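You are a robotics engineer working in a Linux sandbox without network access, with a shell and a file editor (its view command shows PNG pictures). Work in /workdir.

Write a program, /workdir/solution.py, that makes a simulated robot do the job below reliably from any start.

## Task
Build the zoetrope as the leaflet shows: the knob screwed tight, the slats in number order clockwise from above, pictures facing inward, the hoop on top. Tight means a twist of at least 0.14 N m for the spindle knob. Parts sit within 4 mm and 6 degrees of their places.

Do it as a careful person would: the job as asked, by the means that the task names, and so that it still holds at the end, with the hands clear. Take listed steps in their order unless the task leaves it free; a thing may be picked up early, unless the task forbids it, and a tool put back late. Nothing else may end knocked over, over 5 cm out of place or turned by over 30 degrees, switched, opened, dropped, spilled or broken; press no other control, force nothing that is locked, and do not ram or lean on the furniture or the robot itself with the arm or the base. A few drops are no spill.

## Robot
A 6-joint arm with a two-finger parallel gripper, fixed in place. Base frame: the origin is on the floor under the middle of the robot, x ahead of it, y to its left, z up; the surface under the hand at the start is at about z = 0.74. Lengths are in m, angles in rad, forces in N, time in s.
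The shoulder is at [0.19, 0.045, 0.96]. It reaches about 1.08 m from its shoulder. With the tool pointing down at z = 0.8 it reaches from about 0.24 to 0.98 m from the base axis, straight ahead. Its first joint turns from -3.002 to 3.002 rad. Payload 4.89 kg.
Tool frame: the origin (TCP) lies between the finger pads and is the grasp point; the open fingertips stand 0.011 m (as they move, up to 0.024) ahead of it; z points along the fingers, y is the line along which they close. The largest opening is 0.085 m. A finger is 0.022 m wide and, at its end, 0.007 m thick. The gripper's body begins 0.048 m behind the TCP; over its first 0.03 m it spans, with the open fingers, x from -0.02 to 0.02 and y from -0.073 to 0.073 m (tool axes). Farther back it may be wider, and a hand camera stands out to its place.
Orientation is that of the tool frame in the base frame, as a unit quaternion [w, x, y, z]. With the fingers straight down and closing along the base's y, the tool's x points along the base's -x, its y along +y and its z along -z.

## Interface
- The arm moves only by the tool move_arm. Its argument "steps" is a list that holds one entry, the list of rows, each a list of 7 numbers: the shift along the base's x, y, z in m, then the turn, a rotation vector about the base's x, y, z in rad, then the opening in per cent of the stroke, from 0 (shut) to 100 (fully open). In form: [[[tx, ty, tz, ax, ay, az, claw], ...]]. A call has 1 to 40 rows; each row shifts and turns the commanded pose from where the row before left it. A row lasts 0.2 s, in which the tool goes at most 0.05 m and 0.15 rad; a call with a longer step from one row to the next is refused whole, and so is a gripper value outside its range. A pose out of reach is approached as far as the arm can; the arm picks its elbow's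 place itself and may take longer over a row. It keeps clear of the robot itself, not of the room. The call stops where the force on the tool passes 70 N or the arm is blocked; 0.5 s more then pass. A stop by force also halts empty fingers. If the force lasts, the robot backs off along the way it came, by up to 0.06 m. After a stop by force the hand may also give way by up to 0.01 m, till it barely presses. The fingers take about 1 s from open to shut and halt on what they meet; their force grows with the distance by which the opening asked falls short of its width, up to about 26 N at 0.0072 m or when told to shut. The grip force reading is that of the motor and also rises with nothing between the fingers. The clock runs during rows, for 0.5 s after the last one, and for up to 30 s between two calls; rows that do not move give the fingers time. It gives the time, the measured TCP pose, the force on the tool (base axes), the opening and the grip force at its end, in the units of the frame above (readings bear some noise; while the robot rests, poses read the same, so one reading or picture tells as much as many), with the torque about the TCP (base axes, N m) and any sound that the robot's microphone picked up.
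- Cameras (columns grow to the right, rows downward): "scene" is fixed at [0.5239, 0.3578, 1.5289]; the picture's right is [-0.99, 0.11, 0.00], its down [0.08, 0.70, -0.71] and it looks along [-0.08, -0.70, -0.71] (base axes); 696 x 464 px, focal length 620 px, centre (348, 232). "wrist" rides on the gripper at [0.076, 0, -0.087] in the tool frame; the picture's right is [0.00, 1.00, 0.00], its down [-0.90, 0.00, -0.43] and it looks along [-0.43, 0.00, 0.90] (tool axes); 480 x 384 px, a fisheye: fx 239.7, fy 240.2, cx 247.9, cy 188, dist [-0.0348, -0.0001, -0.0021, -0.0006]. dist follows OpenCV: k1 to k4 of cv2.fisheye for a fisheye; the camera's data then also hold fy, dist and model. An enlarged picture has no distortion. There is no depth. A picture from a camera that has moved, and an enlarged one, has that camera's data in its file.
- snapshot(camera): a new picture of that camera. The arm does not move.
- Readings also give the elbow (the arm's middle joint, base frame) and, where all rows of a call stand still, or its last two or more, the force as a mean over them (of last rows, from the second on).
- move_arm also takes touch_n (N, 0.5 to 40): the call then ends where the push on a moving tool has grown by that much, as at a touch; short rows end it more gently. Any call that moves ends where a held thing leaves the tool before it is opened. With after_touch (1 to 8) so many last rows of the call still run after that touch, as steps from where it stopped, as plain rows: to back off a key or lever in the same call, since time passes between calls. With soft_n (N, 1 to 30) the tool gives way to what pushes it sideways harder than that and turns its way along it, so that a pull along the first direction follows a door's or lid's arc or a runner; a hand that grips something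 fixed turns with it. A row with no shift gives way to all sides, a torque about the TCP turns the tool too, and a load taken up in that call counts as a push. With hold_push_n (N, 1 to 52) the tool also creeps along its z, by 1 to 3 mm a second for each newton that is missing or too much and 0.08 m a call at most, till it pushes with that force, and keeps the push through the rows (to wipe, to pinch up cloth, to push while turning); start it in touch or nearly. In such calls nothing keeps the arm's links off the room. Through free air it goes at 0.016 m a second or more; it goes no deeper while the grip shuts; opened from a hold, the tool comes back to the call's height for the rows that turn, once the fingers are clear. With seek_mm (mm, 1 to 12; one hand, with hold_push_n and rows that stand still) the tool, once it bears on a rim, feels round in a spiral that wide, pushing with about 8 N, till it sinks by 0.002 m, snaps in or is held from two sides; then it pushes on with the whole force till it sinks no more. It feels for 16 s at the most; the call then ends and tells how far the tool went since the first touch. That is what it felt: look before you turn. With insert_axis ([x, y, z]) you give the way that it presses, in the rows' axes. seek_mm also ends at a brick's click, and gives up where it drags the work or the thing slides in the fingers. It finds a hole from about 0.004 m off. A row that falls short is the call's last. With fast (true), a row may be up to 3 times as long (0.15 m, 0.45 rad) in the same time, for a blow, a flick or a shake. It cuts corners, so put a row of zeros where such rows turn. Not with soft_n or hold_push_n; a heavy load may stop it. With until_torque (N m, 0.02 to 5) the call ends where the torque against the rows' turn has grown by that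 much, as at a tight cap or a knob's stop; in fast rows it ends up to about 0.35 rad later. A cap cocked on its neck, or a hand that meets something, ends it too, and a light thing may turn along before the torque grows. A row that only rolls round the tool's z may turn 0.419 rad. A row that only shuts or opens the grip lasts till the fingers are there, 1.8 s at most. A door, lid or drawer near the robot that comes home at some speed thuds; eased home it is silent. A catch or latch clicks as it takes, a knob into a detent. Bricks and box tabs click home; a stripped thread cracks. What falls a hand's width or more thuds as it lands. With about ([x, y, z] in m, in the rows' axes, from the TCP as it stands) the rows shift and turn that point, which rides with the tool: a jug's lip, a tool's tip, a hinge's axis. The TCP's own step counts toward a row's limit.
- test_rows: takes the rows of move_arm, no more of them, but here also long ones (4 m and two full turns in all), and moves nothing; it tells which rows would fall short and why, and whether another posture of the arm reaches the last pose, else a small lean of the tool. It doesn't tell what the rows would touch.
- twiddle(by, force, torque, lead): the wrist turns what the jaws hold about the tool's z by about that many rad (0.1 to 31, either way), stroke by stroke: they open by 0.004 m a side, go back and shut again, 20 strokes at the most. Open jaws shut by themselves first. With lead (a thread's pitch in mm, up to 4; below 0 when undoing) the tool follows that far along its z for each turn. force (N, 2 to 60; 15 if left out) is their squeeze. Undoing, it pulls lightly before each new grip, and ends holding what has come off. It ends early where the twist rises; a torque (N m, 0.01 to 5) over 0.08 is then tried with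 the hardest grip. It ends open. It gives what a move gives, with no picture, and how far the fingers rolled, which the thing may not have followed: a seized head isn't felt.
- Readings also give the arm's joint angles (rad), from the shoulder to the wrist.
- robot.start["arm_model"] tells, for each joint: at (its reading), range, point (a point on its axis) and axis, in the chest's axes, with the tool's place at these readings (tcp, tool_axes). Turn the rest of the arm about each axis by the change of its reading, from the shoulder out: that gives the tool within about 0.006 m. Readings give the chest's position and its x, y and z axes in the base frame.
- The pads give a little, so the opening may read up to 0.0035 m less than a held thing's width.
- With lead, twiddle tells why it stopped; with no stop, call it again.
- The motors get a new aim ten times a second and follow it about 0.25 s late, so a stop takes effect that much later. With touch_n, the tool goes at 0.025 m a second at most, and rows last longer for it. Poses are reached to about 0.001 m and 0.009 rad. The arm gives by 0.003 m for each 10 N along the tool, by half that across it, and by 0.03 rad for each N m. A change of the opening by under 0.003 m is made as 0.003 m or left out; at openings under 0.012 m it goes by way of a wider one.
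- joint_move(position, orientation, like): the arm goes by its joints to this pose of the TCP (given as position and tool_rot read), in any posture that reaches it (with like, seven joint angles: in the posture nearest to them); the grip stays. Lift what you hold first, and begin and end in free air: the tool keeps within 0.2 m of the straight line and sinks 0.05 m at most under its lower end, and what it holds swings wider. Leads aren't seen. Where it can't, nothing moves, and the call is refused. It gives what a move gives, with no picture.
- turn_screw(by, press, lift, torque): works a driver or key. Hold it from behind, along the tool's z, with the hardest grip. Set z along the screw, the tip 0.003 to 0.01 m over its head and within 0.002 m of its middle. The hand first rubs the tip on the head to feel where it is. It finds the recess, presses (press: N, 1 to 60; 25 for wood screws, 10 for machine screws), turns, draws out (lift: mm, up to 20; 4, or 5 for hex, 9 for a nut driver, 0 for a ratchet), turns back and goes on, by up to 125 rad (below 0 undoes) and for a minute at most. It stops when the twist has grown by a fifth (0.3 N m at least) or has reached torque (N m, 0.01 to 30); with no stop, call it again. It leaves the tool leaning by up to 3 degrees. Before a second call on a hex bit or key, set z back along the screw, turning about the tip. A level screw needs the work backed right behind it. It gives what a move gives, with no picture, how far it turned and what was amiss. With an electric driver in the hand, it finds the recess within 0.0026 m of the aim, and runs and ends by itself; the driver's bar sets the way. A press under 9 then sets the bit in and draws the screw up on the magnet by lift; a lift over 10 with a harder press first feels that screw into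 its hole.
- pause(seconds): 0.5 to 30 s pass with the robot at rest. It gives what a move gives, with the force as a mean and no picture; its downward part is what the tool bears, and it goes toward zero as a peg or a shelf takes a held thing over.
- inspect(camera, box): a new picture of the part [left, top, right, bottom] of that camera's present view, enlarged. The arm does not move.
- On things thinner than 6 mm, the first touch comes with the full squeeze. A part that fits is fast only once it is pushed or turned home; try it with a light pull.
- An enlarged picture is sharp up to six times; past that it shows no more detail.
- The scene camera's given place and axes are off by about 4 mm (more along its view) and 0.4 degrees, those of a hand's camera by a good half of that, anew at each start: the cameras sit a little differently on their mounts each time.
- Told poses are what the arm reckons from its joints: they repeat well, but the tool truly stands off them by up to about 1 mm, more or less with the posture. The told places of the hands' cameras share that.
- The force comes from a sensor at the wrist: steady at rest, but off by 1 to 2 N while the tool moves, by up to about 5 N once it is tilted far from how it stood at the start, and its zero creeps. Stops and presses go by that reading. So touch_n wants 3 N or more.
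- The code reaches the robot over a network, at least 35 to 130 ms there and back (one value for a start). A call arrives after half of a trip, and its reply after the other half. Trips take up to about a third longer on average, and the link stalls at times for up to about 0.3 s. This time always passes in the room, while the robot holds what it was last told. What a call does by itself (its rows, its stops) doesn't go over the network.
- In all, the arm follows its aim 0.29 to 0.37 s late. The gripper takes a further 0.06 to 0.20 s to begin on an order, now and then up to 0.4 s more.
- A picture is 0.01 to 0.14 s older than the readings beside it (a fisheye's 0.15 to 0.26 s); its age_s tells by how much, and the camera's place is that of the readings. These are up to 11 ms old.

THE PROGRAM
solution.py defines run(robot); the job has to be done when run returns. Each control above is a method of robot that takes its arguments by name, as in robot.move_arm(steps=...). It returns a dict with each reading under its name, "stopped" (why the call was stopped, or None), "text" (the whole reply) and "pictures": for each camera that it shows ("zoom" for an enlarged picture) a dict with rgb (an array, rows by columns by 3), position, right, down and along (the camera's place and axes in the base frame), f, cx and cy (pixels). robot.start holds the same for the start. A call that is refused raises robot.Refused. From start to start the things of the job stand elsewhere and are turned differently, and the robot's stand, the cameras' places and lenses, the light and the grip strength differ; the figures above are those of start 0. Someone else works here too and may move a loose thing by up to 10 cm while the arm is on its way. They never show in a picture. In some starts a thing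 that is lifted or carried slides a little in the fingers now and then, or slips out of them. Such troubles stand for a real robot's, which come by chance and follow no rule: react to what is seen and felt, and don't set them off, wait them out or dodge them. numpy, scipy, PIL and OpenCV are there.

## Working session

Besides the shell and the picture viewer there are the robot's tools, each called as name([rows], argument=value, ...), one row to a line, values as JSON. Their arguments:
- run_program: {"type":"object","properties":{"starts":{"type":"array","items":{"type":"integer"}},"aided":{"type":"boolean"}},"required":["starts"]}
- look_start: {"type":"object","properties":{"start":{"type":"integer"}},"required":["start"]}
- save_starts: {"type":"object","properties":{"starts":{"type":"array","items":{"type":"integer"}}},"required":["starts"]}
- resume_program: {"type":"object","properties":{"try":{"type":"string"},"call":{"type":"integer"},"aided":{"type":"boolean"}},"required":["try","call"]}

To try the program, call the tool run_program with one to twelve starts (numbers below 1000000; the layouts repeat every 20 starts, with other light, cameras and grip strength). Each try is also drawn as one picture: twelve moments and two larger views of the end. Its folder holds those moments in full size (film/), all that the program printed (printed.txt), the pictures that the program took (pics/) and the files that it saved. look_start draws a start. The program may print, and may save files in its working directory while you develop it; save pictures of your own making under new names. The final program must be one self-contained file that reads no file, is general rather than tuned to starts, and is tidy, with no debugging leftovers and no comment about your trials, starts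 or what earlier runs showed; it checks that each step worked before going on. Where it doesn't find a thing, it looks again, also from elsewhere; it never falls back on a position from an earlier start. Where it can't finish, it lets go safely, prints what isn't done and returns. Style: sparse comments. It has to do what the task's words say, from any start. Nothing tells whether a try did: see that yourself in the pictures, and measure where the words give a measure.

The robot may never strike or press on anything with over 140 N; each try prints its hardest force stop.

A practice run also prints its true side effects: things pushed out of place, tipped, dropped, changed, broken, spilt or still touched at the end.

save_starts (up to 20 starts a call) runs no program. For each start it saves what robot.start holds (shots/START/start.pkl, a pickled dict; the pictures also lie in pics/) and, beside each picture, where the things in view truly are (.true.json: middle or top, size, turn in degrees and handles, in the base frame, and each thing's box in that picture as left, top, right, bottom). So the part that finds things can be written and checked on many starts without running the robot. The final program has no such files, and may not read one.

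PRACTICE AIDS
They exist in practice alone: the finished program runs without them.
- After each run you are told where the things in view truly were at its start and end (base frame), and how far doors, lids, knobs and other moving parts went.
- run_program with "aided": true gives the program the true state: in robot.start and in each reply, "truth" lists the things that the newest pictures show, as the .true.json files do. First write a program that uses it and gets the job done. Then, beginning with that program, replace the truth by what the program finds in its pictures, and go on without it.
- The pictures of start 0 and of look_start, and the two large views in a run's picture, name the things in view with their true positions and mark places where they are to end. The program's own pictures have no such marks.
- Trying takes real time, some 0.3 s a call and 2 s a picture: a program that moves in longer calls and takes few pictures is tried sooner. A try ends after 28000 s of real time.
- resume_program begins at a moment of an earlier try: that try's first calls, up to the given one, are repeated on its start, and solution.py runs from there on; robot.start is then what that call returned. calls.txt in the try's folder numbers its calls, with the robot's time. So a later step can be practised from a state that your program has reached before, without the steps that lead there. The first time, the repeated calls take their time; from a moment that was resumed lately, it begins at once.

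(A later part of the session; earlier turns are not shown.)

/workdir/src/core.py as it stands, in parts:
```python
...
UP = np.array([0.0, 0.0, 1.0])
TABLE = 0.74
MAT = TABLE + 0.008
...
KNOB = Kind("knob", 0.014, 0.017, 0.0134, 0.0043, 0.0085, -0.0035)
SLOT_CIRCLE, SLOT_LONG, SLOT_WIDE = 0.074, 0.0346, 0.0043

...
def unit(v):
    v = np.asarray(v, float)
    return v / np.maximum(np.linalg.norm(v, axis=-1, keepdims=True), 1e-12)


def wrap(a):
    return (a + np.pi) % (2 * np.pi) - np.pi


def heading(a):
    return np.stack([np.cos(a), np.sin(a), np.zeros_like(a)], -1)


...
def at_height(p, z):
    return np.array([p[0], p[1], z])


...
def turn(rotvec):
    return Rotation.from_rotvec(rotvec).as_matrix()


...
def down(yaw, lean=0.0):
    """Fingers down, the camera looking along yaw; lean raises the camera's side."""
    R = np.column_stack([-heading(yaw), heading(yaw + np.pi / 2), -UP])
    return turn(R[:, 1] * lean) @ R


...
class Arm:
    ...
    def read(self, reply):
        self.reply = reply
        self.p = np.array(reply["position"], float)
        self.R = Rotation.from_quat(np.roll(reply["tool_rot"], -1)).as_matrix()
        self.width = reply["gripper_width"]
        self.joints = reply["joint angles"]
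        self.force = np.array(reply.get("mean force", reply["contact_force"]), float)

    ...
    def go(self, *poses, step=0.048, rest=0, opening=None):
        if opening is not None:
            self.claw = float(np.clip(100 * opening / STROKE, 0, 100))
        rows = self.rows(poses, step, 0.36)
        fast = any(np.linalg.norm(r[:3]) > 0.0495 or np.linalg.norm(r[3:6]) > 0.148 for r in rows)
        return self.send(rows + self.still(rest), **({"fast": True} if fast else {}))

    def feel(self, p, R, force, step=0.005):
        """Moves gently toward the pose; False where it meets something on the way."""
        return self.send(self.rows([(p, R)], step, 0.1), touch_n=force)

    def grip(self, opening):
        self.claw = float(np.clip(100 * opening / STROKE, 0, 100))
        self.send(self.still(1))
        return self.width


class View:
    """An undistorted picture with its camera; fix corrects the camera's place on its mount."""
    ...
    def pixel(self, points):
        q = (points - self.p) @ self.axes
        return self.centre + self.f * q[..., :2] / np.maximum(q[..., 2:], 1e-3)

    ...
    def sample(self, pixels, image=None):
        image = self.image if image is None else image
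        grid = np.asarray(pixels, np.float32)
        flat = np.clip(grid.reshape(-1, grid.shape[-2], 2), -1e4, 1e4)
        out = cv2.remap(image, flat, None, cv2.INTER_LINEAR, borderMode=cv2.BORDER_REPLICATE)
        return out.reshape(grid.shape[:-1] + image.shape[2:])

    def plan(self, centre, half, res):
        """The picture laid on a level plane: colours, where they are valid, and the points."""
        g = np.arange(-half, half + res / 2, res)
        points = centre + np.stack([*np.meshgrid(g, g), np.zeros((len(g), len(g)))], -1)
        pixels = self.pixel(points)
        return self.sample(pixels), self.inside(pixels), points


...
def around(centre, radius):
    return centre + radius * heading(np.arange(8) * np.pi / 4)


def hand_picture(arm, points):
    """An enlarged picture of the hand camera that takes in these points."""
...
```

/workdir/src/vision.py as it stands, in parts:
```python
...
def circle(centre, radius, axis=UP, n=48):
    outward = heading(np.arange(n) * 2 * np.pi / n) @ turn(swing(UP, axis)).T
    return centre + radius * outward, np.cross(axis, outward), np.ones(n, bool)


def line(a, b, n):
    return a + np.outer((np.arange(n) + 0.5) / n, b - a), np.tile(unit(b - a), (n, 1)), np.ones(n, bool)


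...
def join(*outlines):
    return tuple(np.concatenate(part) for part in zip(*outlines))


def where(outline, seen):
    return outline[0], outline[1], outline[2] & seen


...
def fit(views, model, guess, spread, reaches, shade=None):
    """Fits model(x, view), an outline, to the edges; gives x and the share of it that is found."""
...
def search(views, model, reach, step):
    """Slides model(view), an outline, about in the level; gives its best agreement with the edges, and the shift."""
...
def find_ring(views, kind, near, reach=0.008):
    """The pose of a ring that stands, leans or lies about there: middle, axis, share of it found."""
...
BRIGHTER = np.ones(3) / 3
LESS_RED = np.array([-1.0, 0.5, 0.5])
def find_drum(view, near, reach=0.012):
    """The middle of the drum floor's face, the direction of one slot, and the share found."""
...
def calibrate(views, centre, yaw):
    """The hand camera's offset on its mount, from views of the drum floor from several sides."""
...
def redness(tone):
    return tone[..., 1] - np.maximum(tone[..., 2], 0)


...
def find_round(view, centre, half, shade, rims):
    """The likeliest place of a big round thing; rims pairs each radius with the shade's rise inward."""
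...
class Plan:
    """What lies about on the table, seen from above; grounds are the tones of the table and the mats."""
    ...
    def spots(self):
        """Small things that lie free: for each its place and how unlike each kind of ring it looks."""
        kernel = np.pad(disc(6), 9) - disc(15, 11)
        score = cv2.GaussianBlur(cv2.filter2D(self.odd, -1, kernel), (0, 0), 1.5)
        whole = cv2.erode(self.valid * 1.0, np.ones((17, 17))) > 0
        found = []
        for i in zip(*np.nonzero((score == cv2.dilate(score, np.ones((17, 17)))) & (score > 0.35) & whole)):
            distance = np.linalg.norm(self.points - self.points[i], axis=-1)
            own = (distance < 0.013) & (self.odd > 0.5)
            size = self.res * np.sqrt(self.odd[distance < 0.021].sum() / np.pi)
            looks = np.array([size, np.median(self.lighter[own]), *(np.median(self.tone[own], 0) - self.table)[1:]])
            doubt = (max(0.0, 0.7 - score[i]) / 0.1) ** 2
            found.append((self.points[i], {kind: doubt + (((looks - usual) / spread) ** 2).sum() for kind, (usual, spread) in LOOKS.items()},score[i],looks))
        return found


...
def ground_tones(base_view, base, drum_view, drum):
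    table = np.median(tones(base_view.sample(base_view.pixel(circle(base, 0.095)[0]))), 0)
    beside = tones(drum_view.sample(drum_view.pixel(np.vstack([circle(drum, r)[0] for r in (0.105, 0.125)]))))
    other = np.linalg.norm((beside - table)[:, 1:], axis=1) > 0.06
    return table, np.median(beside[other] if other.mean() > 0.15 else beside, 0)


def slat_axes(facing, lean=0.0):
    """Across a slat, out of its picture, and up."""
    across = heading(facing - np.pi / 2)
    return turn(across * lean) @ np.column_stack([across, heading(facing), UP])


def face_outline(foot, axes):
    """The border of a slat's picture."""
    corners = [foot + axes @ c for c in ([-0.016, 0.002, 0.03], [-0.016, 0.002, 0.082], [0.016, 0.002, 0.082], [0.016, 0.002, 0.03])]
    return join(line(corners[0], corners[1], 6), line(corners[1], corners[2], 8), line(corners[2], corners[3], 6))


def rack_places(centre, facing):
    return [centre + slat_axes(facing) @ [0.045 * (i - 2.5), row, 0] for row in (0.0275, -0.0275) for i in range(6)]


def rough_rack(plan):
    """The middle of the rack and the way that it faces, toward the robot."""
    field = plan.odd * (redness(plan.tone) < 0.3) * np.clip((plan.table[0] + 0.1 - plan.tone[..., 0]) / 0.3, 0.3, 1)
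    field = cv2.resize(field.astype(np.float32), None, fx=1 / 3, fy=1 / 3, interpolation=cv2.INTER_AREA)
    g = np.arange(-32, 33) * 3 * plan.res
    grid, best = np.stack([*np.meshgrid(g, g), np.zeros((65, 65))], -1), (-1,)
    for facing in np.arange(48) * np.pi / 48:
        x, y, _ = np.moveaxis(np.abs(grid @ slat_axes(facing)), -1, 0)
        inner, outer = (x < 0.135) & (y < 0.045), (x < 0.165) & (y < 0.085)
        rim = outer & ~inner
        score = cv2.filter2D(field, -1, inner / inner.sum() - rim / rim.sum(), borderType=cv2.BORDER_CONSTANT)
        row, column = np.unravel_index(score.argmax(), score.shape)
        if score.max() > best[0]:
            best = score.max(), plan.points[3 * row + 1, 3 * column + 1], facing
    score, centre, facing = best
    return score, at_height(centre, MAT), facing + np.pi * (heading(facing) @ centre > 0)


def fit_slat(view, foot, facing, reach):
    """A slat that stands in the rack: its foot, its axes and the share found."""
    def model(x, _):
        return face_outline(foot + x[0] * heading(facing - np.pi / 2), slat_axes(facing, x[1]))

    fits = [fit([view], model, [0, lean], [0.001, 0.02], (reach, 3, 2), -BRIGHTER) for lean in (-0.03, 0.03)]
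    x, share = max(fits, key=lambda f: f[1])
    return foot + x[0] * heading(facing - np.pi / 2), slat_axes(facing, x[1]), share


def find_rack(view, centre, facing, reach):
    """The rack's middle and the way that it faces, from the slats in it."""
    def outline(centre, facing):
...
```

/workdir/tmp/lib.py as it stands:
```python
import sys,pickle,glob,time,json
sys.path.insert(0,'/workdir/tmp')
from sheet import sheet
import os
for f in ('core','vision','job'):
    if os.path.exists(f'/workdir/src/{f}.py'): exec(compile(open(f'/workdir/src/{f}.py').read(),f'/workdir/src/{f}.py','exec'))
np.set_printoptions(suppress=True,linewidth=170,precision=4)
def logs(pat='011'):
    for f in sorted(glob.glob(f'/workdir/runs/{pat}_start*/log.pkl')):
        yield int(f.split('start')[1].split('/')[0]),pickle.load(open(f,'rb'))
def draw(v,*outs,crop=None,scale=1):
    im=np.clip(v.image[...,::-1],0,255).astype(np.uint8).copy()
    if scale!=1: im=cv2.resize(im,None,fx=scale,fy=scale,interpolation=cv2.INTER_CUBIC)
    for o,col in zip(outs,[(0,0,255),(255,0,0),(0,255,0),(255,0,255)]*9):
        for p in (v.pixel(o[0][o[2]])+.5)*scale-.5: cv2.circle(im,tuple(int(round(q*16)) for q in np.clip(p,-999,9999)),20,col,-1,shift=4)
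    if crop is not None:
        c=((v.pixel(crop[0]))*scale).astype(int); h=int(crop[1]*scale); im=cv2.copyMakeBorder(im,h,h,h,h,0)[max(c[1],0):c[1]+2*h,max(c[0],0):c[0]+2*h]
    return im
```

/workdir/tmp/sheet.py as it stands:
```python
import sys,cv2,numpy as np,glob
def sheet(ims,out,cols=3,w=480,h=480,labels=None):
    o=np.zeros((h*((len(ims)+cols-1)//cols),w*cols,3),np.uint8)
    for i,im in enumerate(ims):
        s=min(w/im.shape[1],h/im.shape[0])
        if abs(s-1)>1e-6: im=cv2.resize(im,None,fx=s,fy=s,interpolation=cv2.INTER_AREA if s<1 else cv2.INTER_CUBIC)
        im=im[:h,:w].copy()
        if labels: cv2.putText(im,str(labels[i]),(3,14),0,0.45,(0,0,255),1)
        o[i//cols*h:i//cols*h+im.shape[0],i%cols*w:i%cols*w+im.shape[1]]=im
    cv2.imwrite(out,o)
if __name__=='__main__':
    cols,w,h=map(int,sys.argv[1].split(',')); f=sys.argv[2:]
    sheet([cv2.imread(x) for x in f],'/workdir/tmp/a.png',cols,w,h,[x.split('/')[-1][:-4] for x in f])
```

View /workdir/tmp/a.png

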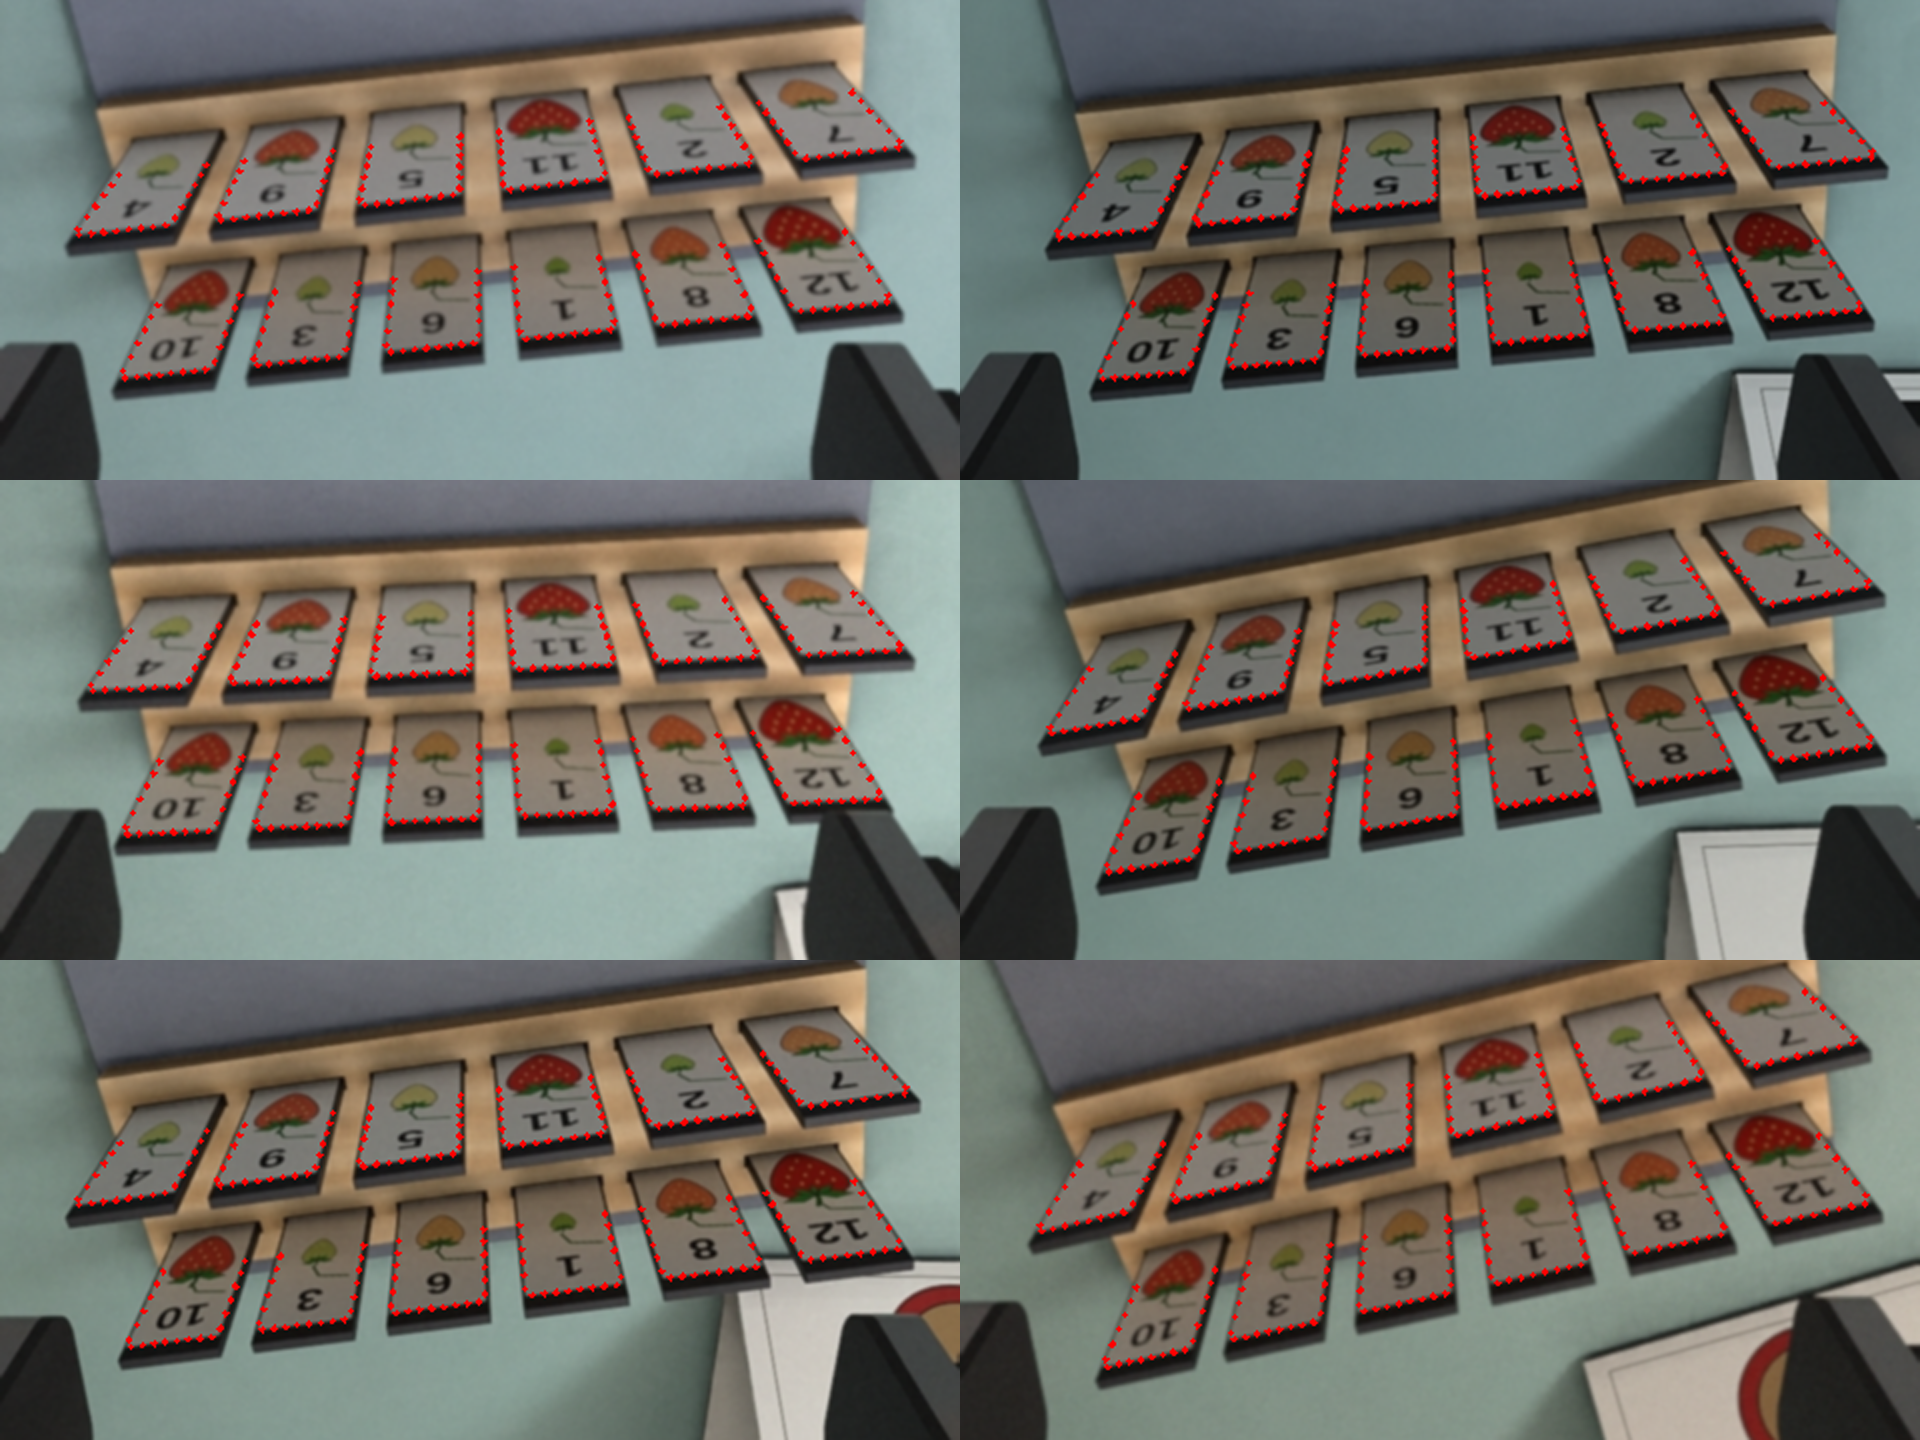

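```bash
cd /workdir && python3 - <<'E'
s=open('/workdir/src/vision.py').read()
a=s.index('def face_outline(')
s=s[:a]+'''def face_outline(foot, axes):
    """The border of a slat's picture, and the line where the slat leaves the rack."""
    a, b, c, d, e, f = foot + np.array([[-0.016, 0.002, 0.03], [-0.016, 0.002, 0.082], [0.016, 0.002, 0.082], [0.016, 0.002, 0.03],
                                        [-0.015, 0.0023, SLOT_DEEP], [0.015, 0.0023, SLOT_DEEP]]) @ axes.T
    return join(line(a, b, 6), line(b, c, 6), line(c, d, 6), line(e, f, 4))


def rack_place(centre, facing, place):
    return centre + slat_axes(facing) @ [0.045 * (place % 6 - 2.5), 0.0275 - 0.055 * (place // 6), 0]


def rough_rack(plan):
    """How well a rack shows, its middle and the way that it faces, toward the robot."""
    field = plan.odd * (redness(plan.tone) < 0.3) * np.clip((plan.table[0] + 0.1 - plan.tone[..., 0]) / 0.3, 0.3, 1)
    field = cv2.resize(field.astype(np.float32), None, fx=1 / 3, fy=1 / 3, interpolation=cv2.INTER_AREA)
    g = np.arange(-32, 33) * 3 * plan.res
    grid, best = np.stack([*np.meshgrid(g, g), np.zeros((65, 65))], -1), (-1,)
    for facing in np.arange(48) * np.pi / 48:
        x, y, _ = np.moveaxis(np.abs(grid @ slat_axes(facing)), -1, 0)
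        inner, outer = (x < 0.135) & (y < 0.045), (x < 0.165) & (y < 0.085)
        rim = outer & ~inner
        score = cv2.filter2D(field, -1, inner / inner.sum() - rim / rim.sum(), borderType=cv2.BORDER_CONSTANT)
        row, column = np.unravel_index(score.argmax(), score.shape)
        if score.max() > best[0]:
            best = score.max(), plan.points[3 * row + 1, 3 * column + 1], facing
    score, centre, facing = best
    return score, at_height(centre, MAT), facing + np.pi * (heading(facing) @ centre > 0)


def rack_outline(centre, facing, places, leans):
    return join(*[face_outline(rack_place(centre, facing, i), slat_axes(facing, lean)) for i, lean in zip(places, leans)])


def search_rack(view, centre, facing, places):
    tried = [(*search([view], lambda _: rack_outline(centre, facing + d, places, [0] * 12), 0.033, 0.003), facing + d)
             for d in np.arange(-7, 8) * 0.025]
    _, shift, facing = max(tried, key=lambda t: t[0])
    return centre + shift, facing


def fit_rack(view, centre, facing, places):
    """The rack's middle and facing, and for each of these places the slat's foot, axes and share found."""
    n = len(places)
    x, _ = fit([view], lambda x, _: rack_outline(at_height(x, MAT), x[2], places, x[3:]), [*centre[:2], facing] + [0] * n,
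               [0.003, 0.003, 0.0005 * n] + [0.02] * n, (9, 6, 4, 3, 2), -BRIGHTER)
    centre, facing, slats = at_height(x, MAT), x[2], {}
    across = slat_axes(facing)[:, 0]
    for place, lean in zip(places, x[3:]):
        foot = rack_place(centre, facing, place)
        y, share = fit([view], lambda y, _: face_outline(foot + y[0] * across, slat_axes(facing, y[1])),
                       [0, lean], [0.001, 0.01], (3, 2), -BRIGHTER)
        slats[place] = foot + y[0] * across, slat_axes(facing, y[1]), share
    return centre, facing, slats


def numeral(number):
    """A number as the slats show it, at 2 pixels a millimetre."""
    digits = []
    for digit in str(number):
        cells = np.array([[c == "#" for c in row.split()[int(digit)]] for row in DIGITS], np.float32)
        digits.append(cv2.resize(cells, (17, 25), interpolation=cv2.INTER_LINEAR))
    text = np.hstack([np.pad(d, ((3, 3), (1, 1))) for d in digits])
    margin = (46 - text.shape[1]) // 2
    return cv2.GaussianBlur(np.pad(text, ((0, 0), (margin, 46 - text.shape[1] - margin))), (0, 0), 1.2)


DIGITS = """
.####. ..##.. .####. .####. ...##. ###### .####. ###### .####. .####.
##..## ####.. ##..## ##..## ..###. ##.... ##..#. ....## ##..## ##..##
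##..## ..##.. ....## ....## .#.##. ##.... ##.... ...##. ##..## ##..##
##..## ..##.. ...##. ..###. .#.##. #####. #####. ...##. .####. ##..##
##..## ..##.. ..##.. ...##. #..##. ....## ##..## ..##.. .####. .#####
##..## ..##.. .##... ....## ###### ....## ##..## ..##.. ##..## ....##
##..## ..##.. ##.... ##..## ...##. ##..## ##..## .##... ##..## .#..##
.####. ###### ###### .####. ...##. .####. .####. .##... .####. .####.
""".strip().splitlines()


def number_scores(view, foot, axes):
    """How well the print on a slat matches each of the numbers 1 to 12."""
    x, z = np.meshgrid(np.arange(0.0135, -0.0136, -0.0005), np.arange(0.079, 0.056, -0.0005))
    ink = -view.sample(view.pixel(foot + np.stack([x, np.full_like(x, 0.002), z], -1) @ axes.T)).mean(-1)
    return np.array([cv2.matchTemplate(ink, numeral(n), cv2.TM_CCOEFF_NORMED).max() for n in range(1, 13)])
'''
s=s.replace(",score[i],looks))","))")
open('/workdir/src/vision.py','w').write(s)
s=open('/workdir/src/core.py').read()
s=s.replace("SLOT_CIRCLE, SLOT_LONG, SLOT_WIDE = 0.074, 0.0346, 0.0043","SLOT_CIRCLE, SLOT_LONG, SLOT_WIDE, SLOT_DEEP = 0.074, 0.0346, 0.0043, 0.012")
open('/workdir/src/core.py','w').write(s)
E
cat > tmp/t8.py <<'E'
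from lib import *
FIX=pickle.load(open('/workdir/tmp/fix.pkl','rb'))
ims=[];A=[]
for s,L in logs():
    if s not in FIX: continue
    P={t:[c for c in L['pics'] if c['tag']==t] for t in('survey','rackfar','rack')}
    S=[View(c,FIX[s]) for c in P['survey']]; G=ground_tones(S[0],at_height(L['B'],TABLE),S[1],at_height(L['D'],MAT))
    v=View(P['rackfar'][0],FIX[s]); t0=time.time()
    sc,c,f=rough_rack(Plan(v,G,at_height(P['rackfar'][0]['at'],0.79),0.36))
    sl=np.array([t['centre'] for t in L['truth'] if 'slat' in t['name']]); yaw=np.radians([t['yaw'] for t in L['truth'] if 'slat' in t['name']][0])
    q=sl@turn(yaw*UP); C=turn(yaw*UP)@((q.max(0)+q.min(0))/2); F=yaw-np.pi/2
    v=View(P['rack'][0],FIX[s]); t1=time.time()
    c2,f2=search_rack(v,c,f,range(12)); c2,f2,fits=fit_rack(v,c2,f2,range(12))
    M=np.array([number_scores(v,*fits[i][:2]) for i in range(12)]); num=linear_sum_assignment(-M)[1]
    own=M[np.arange(12),num]; M2=M.copy(); M2[np.arange(12),num]=-1
    mid={num[i]:fits[i][0]+0.045*fits[i][1][:,2] for i in range(12)}
    err=np.array([(mid[k]-sl[k])@slat_axes(F) for k in range(len(sl))])*1e3
    print(s,((c2-C)@slat_axes(F))[:2]*1e3,round(wrap(f2-F),3),min(f[2] for f in fits.values()).__round__(2),num+1,own.min().round(2),(own-M2.max(1)).min().round(2),np.abs(err).max(0)[:2].round(1),round(time.time()-t1,2))
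    x, z = np.meshgrid(np.arange(0.0135, -0.0136, -0.0005), np.arange(0.079, 0.056, -0.0005))
    A.append(np.hstack([v.sample(v.pixel(fits[i][0] + np.stack([x, np.full_like(x, 0.002), z], -1) @ fits[i][1].T)).mean(-1) for i in np.argsort(num)]))
A=A[:3]+[np.mean(A,0),np.hstack([np.pad(150-130*numeral(n),((7,A[0].shape[0]-38),(4,5)),constant_values=150) for n in range(1,13)])]
cv2.imwrite('/workdir/tmp/a.png',cv2.resize(np.vstack(A)*1.5,None,fx=2.5,fy=2.5).clip(0,255).astype(np.uint8))
E
python3 tmp/t8.py
```

```text
22 [-1.2249  0.7567] 0.001 0.95 [ 4  9  5 11  2  7 10  3  6  1  8 12] 0.9 -0.03 [2.3 2.9] 0.32
24 [0.374  0.4984] 0.004 1.0 [ 4  9  5 11  2  7 10  3  6  1  8 12] 0.9 -0.01 [1.2 2.7] 0.32
26 [-0.4648  0.0634] -0.008 1.0 [ 4  9  5 11  2  7 10  3  6  1  8 12] 0.9 -0.02 [1.3 3. ] 0.31
29 [0.511  1.2502] 0.014 1.0 [ 4  9  5 11  2  7 10  3  6  1  8 12] 0.91 -0.01 [1.1 2. ] 0.31
30 [0.7784 1.3087] 0.01 1.0 [ 4  9  5 11  2  7 10  3  6  1  8 12] 0.89 -0.0 [1.3 1.6] 0.31
31 [-1.5584  0.3006] -0.008 1.0 [ 4  9  5 11  2  7 10  3  6  1  8 12] 0.9 -0.02 [2.4 2.6] 0.31
33 [0.5264 1.8304] -0.014 1.0 [ 4  9  5 11  2  7 10  3  6  1  8 12] 0.9 -0.02 [1.2 1.9] 0.33
34 [0.2744 0.8166] 0.007 0.95 [ 4  9  5 11  2  7 10  3  6  1  8 12] 0.89 -0.01 [0.9 2.5] 0.31
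37 [1.4347 1.4793] -0.002 1.0 [ 4  9  5 11  2  7 10  3  6  1  8 12] 0.9 -0.0 [2.3 1.1] 0.33
39 [-0.8078  1.2761] 0.003 1.0 [ 4  9  5 11  2  7 10  3  6  1  8 12] 0.9 -0.01 [1.8 2.1] 0.3
```

View /workdir/tmp/a.png

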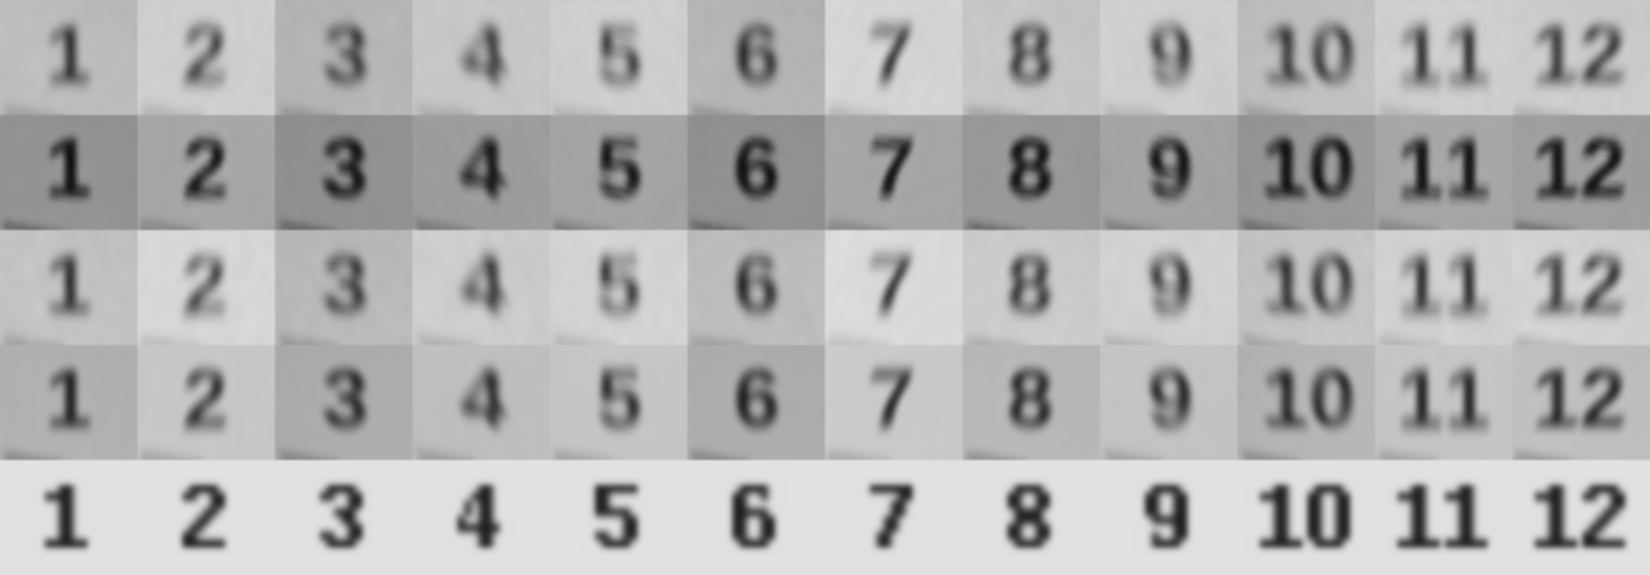

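```bash
cd /workdir && cat > tmp/t9.py <<'E'
from lib import *
FIX=pickle.load(open('/workdir/tmp/fix.pkl','rb'))
D=[]
for s,L in logs():
    if s not in FIX: continue
    v=View([c for c in L['pics'] if c['tag']=='rack'][0],FIX[s])
    sl=np.array([t['centre'] for t in L['truth'] if 'slat' in t['name']]); yaw=np.radians([t['yaw'] for t in L['truth'] if 'slat' in t['name']][0])
    q=sl@turn(yaw*UP); C=turn(yaw*UP)@((q.max(0)+q.min(0))/2); F=yaw-np.pi/2
    c2,f2,fits=fit_rack(v,at_height(C,MAT),F,range(12))
    x, z = np.meshgrid(np.arange(0.0135, -0.0136, -0.0005), np.arange(0.079, 0.056, -0.0005))
    D.append([-v.sample(v.pixel(fits[i][0] + np.stack([x, np.full_like(x, 0.002), z], -1) @ fits[i][1].T)).mean(-1) for i in np.argsort([4,9,5,11,2,7,10,3,6,1,8,12])])
for hp in (0,2,3,4):
  for bl in (0,1.2):
    def f(a): return a-cv2.GaussianBlur(a,(0,0),hp) if hp else a
    out=[];mins=[]
    for ims in D:
        M=np.array([[cv2.matchTemplate(f(i),f(cv2.GaussianBlur(numeral(n),(0,0),bl) if bl else numeral(n)),cv2.TM_CCOEFF_NORMED).max() for n in range(1,13)] for i in ims])
        d=np.diag(M); S=d[:,None]+d[None]-M-M.T+9*np.eye(12); i=np.unravel_index(S.argmin(),S.shape); out.append((round(float(S.min()),2),int(i[0])+1,int(i[1])+1)); mins.append((d-(M-9*np.eye(12)).max(1)).min())
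    print(hp,bl,sorted(out)[:3],np.round(min(mins),2),d.min().round(2))
E
python3 tmp/t9.py
```

```text
0 0 [(0.08, 6, 8), (0.08, 6, 8), (0.09, 6, 8)] -0.03 0.9
0 1.2 [(0.07, 6, 8), (0.08, 6, 8), (0.08, 6, 8)] -0.02 0.91
2 0 [(0.17, 3, 8), (0.17, 3, 8), (0.17, 6, 8)] -0.05 0.69
2 1.2 [(0.17, 3, 8), (0.17, 6, 8), (0.17, 6, 8)] -0.04 0.72
3 0 [(0.17, 6, 8), (0.17, 6, 8), (0.18, 6, 8)] -0.04 0.77
3 1.2 [(0.17, 6, 8), (0.17, 6, 8), (0.17, 6, 8)] -0.03 0.79
4 0 [(0.17, 6, 8), (0.17, 6, 8), (0.17, 6, 8)] -0.02 0.81
4 1.2 [(0.17, 6, 8), (0.17, 6, 8), (0.17, 6, 8)] -0.02 0.83
```

```bash
cd /workdir && python3 - <<'E'
s=open('/workdir/src/vision.py').read()
s=s.replace('''    return np.array([cv2.matchTemplate(ink, numeral(n), cv2.TM_CCOEFF_NORMED).max() for n in range(1, 13)])''','''    ink, *numerals = [a - cv2.GaussianBlur(a, (0, 0), 4) for a in [ink] + [numeral(n) for n in range(1, 13)]]
    return np.array([cv2.matchTemplate(ink, n, cv2.TM_CCOEFF_NORMED).max() for n in numerals])''')
s=s.replace("(0, 0), 1.2)\n\n\nDIGITS","(0, 0), 1.6)\n\n\nDIGITS")
open('/workdir/src/vision.py','w').write(s)
E
cat > src/e8.py <<'E'
import pickle
def run(robot):
    a=Arm(robot); LOG=[]; sc=robot.start['pictures']['scene']
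    def pic(tag,P,r): LOG.append(dict(hand_picture(a,around(P,r)),tag=tag,p=a.p,R=a.R,at=P)); return View(LOG[-1],fix)
    s,H=find_round(View(sc),np.array([.35,-.3,0]),0.7,redness,[(0.086,0.3),(0.063,-0.3)]); print(s,H)
    D=np.array([t['centre'] for t in robot.start['truth'] if t['name']=='drum floor'][0])+[0,0,0.004]
    fix=np.zeros(6); V=[]; yaw=-0.8
    a.go((at_height(a.p,1.0),a.R),(D+[0,0,.15],down(yaw)),step=.09)
    for dy,off in ((-1.3,0.03),(1.3,0.03),(0,0.0)):
        a.go((D+[0,0,0.11]-off*heading(yaw+dy+np.pi/2)*np.sign(dy),down(yaw+dy)),step=0.09,rest=2); V.append(pic('drum',D,0.1))
    c,y,sh=find_drum(V[0],D); fix,c,y,sh=calibrate(V,c,y); fix[:3]+=V[0].told[1].T@UP*(0.766-c[2]); print(fix,sh)
    a.go((at_height(a.p,0.95),a.R),(at_height(H+[0.05,0.03,0],0.95),down(-2.4)),step=.09,rest=2); v=pic('hoop',H,0.12)
    top=at_height(H,0.762); s,d=search([v],lambda _:join(circle(top,0.086),circle(top,0.063)),0.03,0.002); top=top+d
    o,s1=fit([v],lambda x,_:circle(at_height(x,.762),x[2],n=90),[*top[:2],0.086],[.005]*3,(6,4,2,2),LESS_RED)
    i,s2=fit([v],lambda x,_:circle(at_height(x,.762),x[2],n=90),[*top[:2],0.063],[.005]*3,(6,4,2,2),-LESS_RED); print(o,s1,i,s2)
    e=heading(0.0); G=at_height(o,0.749+0.024)+0.0745*e; R=down(-np.pi/2)
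    a.go((G+[0,0,0.06],R),opening=0.04); a.go((G+[0,0,0.02],R)); print(a.feel(G,R,5)); print(a.grip(0),a.p)
    a.go((G+[0,0,0.1],R),rest=3); print(a.width,a.force,a.reply['wrist_torque']); pic('held',a.p-0.0745*e-[0,0,.012],0.1)
    P=np.array([0.5,-0.3,1.1]); a.go((P,R))
    R2=turn([1.4,0,0])@R
    print(a.go((P,R2),rest=3),a.reply['text']); 
    C=P+R2@(R.T@(-0.0745*e))+0.02*R2[:,2]; u,w=View(sc).pixel(C); 
    for h in (90,): robot.inspect(camera='scene',box=[int(max(0,u-h)),int(max(0,w-h)),int(u+h),int(w+h)])
    robot.snapshot(camera='scene')
    pickle.dump(LOG,open('log.pkl','wb'))
E
cat src/core.py src/vision.py src/e8.py > solution.py
```

```text
(no output)
```

run_program(starts=[0], aided=true)

```text
start 0: the program ran to its end; ended at 25 s after 19 calls; force stops 0; side effects: zoe hoop is still touched; picture: runs/013_start0/film.png
truly, at the start (base frame, m): wooden column middle [0.549, -0.38, 0.755], turned -127.0 degrees; brass collar middle [0.753, -0.141, 0.752], turned -176.0 degrees; ball bearing middle [0.761, -0.24, 0.752], turned 136.0 degrees; drum floor middle [0.548, -0.173, 0.762], turned -135.0 degrees; brass collar middle [0.336, -0.291, 0.744], turned -70.0 degrees; picture slat middle [0.286, -0.683, 0.793], turned -128.0 degrees; picture slat middle [0.27, -0.613, 0.793], turned -128.0 degrees; picture slat middle [0.231, -0.754, 0.793], turned -128.0 degrees; picture slat middle [0.16, -0.756, 0.793], turned -128.0 degrees; picture slat middle [0.215, -0.685, 0.793], turned -128.0 degrees; picture slat middle [0.258, -0.718, 0.793], turned -128.0 degrees; picture slat middle [0.297, -0.578, 0.793], turned -128.0 degrees; picture slat middle [0.313, -0.647, 0.793], turned -128.0 degrees; picture slat middle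 [0.187, -0.72, 0.793], turned -128.0 degrees; picture slat middle [0.203, -0.79, 0.793], turned -128.0 degrees; picture slat middle [0.242, -0.649, 0.793], turned -128.0 degrees
truly, at the end (base frame, m): wooden column middle [0.549, -0.38, 0.755], turned -127.0 degrees; brass collar middle [0.753, -0.141, 0.752], turned -176.0 degrees; ball bearing middle [0.761, -0.24, 0.752], turned 136.0 degrees; drum floor middle [0.548, -0.173, 0.762], turned -135.0 degrees; brass collar middle [0.336, -0.291, 0.744], turned -70.0 degrees; picture slat middle [0.286, -0.683, 0.793], turned -128.0 degrees; picture slat middle [0.27, -0.613, 0.793], turned -128.0 degrees; picture slat middle [0.16, -0.756, 0.793], turned -128.0 degrees; picture slat middle [0.215, -0.685, 0.793], turned -128.0 degrees; picture slat middle [0.258, -0.718, 0.793], turned -128.0 degrees; picture slat middle [0.297, -0.578, 0.793], turned -128.0 degrees; picture slat middle [0.313, -0.647, 0.793], turned -128.0 degrees; picture slat middle [0.187, -0.72, 0.793], turned -128.0 degrees; picture slat middle [0.203, -0.79, 0.793], turned -128.0 degrees; picture slat middle [0.242, -0.649, 0.793], turned -128.0 degrees; picture slat middle [0.341, -0.611, 0.793], turned -128.0 degrees
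0.8646246790885925 [ 0.11  -0.572  0.757]
[ 0.00114717  0.00329604 -0.00177487  0.00028799 -0.00795064  0.0081377 ] 1.0
[ 0.1088119  -0.56635637  0.08787981] 1.0 [ 0.10980677 -0.56556863  0.06568063] 0.7444444444444445
True
0.0221 [ 0.1837 -0.5659  0.7729]
0.0221 [ 0.13  0.37 -1.05] [-0.02, -0.05, -0.02]
True clock: 24.7
position: [0.5011, -0.3003, 1.1003]
tool_rot: [-0.453, 0.542, 0.541, 0.457]
contact_force: [-2.9, 1.9, 2.1]
mean force: [-3.0, 2.26, 2.43]
wrist_torque: [-0.5, -0.15, -0.48]
gripper_width: 0.0218
finger_force: 26.1
joint angles: [-1.08, 0.7, 0.0, 0.986, 0.311, 1.084, 0.089]
elbow: [0.1949, -0.238, 1.2851]
joints allow a turn about the tool's z of: [2.967, -3.142]
chest position: [-0.0002, 0.0, 0.9601]
chest axes: [[1.0, 0.0, 0.0], [0.0, 1.0, 0.0], [0.0, 0.0, 1.0]]
```

```bash
cd /workdir && ls runs/013_start0/pics/*.png | tail -4; python3 tmp/sheet.py 2,700,600 $(ls runs/013_start0/pics/*.png | tail -4)
```

```text
runs/013_start0/pics/010_zoom.png
runs/013_start0/pics/018_zoom.png
runs/013_start0/pics/022_zoom.png
runs/013_start0/pics/023_scene.png
```

View /workdir/tmp/a.png

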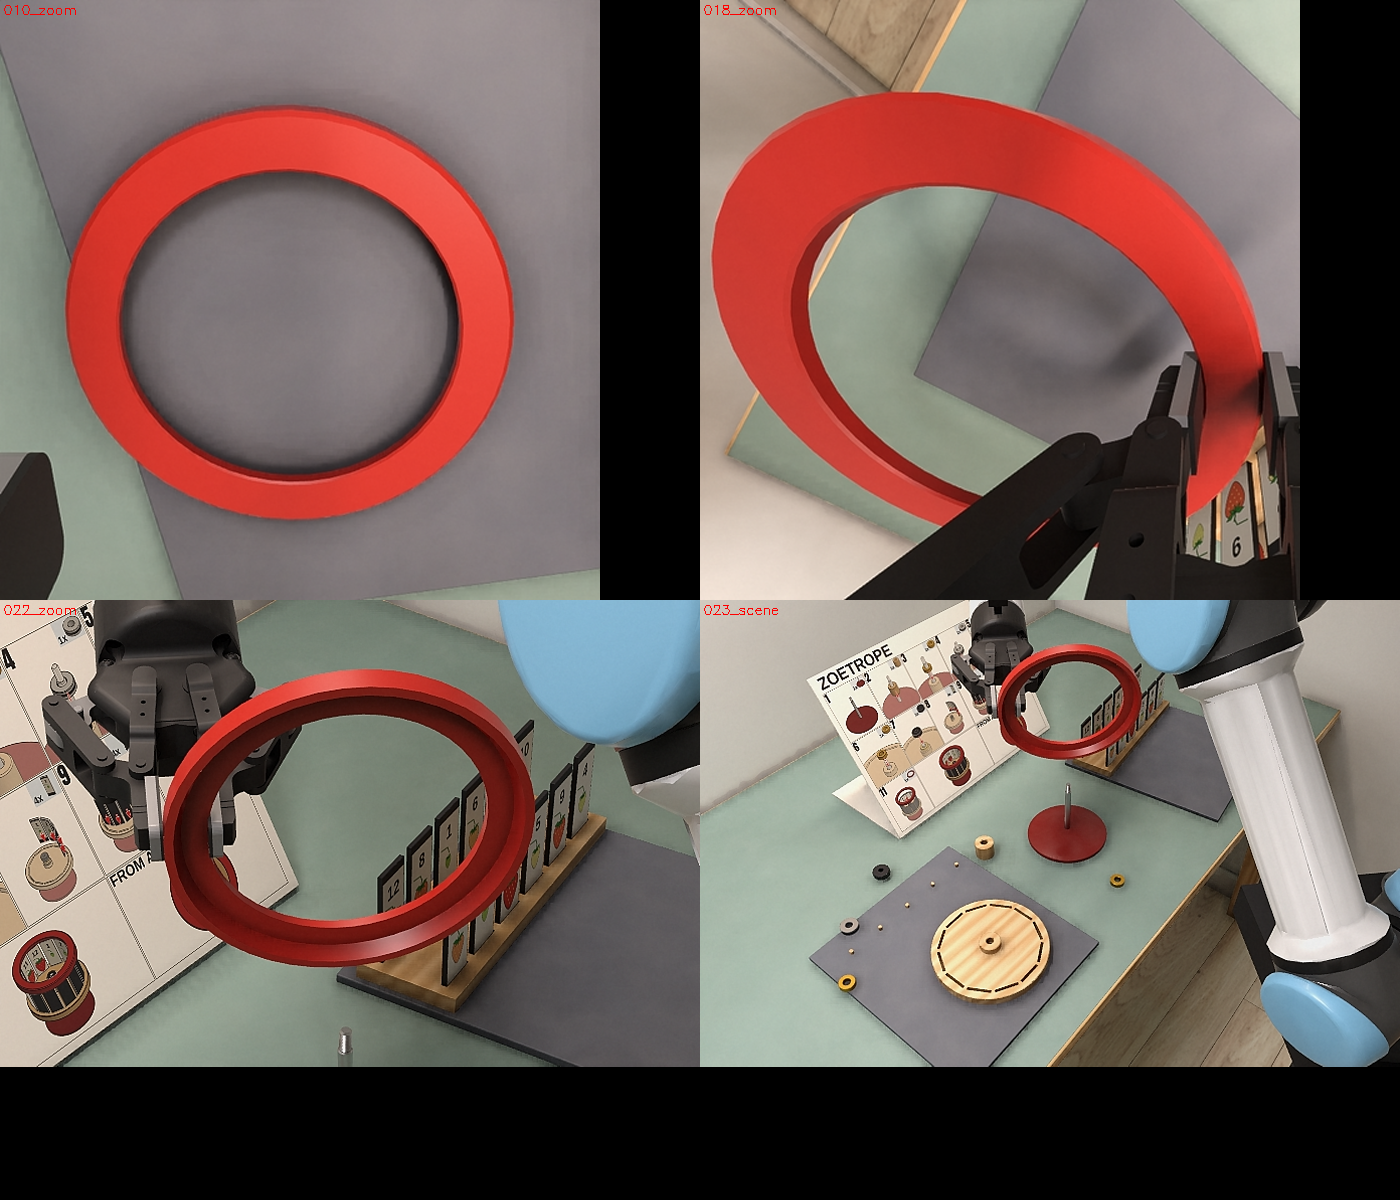

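```bash
cd /workdir && cat > tmp/t10.py <<'E'
from lib import *
fix=np.array([0.00114717,0.00329604,-0.00177487,0.00028799,-0.00795064,0.0081377])
L=pickle.load(open('runs/013_start0/log.pkl','rb'))
v=View(L[3],fix); w=View(L[4],fix)
def lip(c,r,side,v,axis=UP):
    o=circle(c,r,axis,120); d=((o[0]-c)*unit(v.p-o[0])).sum(1)/r; return where(o,side*d>0.0)
def prof(v,c,side):
    rr=np.arange(0.058,0.093,0.0002); P=np.array([v.sample(v.pixel(circle(c,r,n=120)[0])) for r in rr]); g=np.linalg.norm(np.gradient(P,axis=0),axis=-1)
    for k in range(0,120,15):
        h=g[:,k]; print(k*3,[(round(rr[i]*1e3,1),int(h[i])) for i in range(1,len(h)-1) if h[i]>h[i-1] and h[i]>h[i+1] and h[i]>2])
c=np.array([0.1089,-0.5663,0.762]); print(v.p-c); prof(v,c,1)
import PIL.Image
j=json.load(open('runs/013_start0/pics/022_zoom.json')); im=np.array(PIL.Image.open('runs/013_start0/pics/022_zoom.png').convert('RGB'))
cv2.imwrite('tmp/a.png',cv2.resize((255*(im[50:400,130:560,::-1]/255.)**.6).astype(np.uint8),None,fx=3,fy=3,interpolation=cv2.INTER_CUBIC)); print(j)
E
python3 tmp/t10.py
```

```text
[0.1072 0.074  0.2773]
0 [(np.float64(61.4), 3), (np.float64(62.0), 3), (np.float64(62.6), 4), (np.float64(64.6), 4), (np.float64(67.2), 20), (np.float64(85.6), 12), (np.float64(88.0), 15)]
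45 [(np.float64(59.2), 3), (np.float64(63.4), 2), (np.float64(67.0), 18), (np.float64(85.2), 4), (np.float64(87.8), 10), (np.float64(89.2), 9)]
90 [(np.float64(59.6), 3), (np.float64(60.2), 3), (np.float64(60.8), 3), (np.float64(66.6), 16), (np.float64(85.8), 6), (np.float64(87.8), 16), (np.float64(90.2), 2)]
135 [(np.float64(60.4), 2), (np.float64(62.8), 3), (np.float64(65.8), 7), (np.float64(66.2), 7), (np.float64(67.4), 13), (np.float64(88.0), 15)]
180 [(np.float64(59.6), 2), (np.float64(61.0), 2), (np.float64(61.6), 2), (np.float64(62.2), 2), (np.float64(63.0), 2), (np.float64(64.8), 7), (np.float64(67.6), 14), (np.float64(88.0), 11)]
225 [(np.float64(60.0), 4), (np.float64(63.8), 6), (np.float64(64.4), 7), (np.float64(67.0), 9), (np.float64(67.8), 21), (np.float64(69.8), 9), (np.float64(86.4), 2), (np.float64(87.8), 10)]
270 [(np.float64(60.0), 3), (np.float64(60.6), 3), (np.float64(61.6), 4), (np.float64(65.0), 6), (np.float64(67.4), 12), (np.float64(68.8), 6), (np.float64(87.4), 10), (np.float64(88.0), 11)]
315 [(np.float64(62.0), 10), (np.float64(66.4), 16), (np.float64(67.8), 12), (np.float64(68.2), 12), (np.float64(86.4), 8), (np.float64(87.4), 16), (np.float64(87.8), 15)]
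{'position': [0.5239, 0.3578, 1.5289], 'right': [-0.9937, 0.1121, 0.0], 'down': [0.0795, 0.7047, -0.7051], 'along': [-0.079, -0.7006, -0.7091], 'f': 1598.7, 'cx': 296.4, 'cy': 554.2, 'age_s': 0.109}
```

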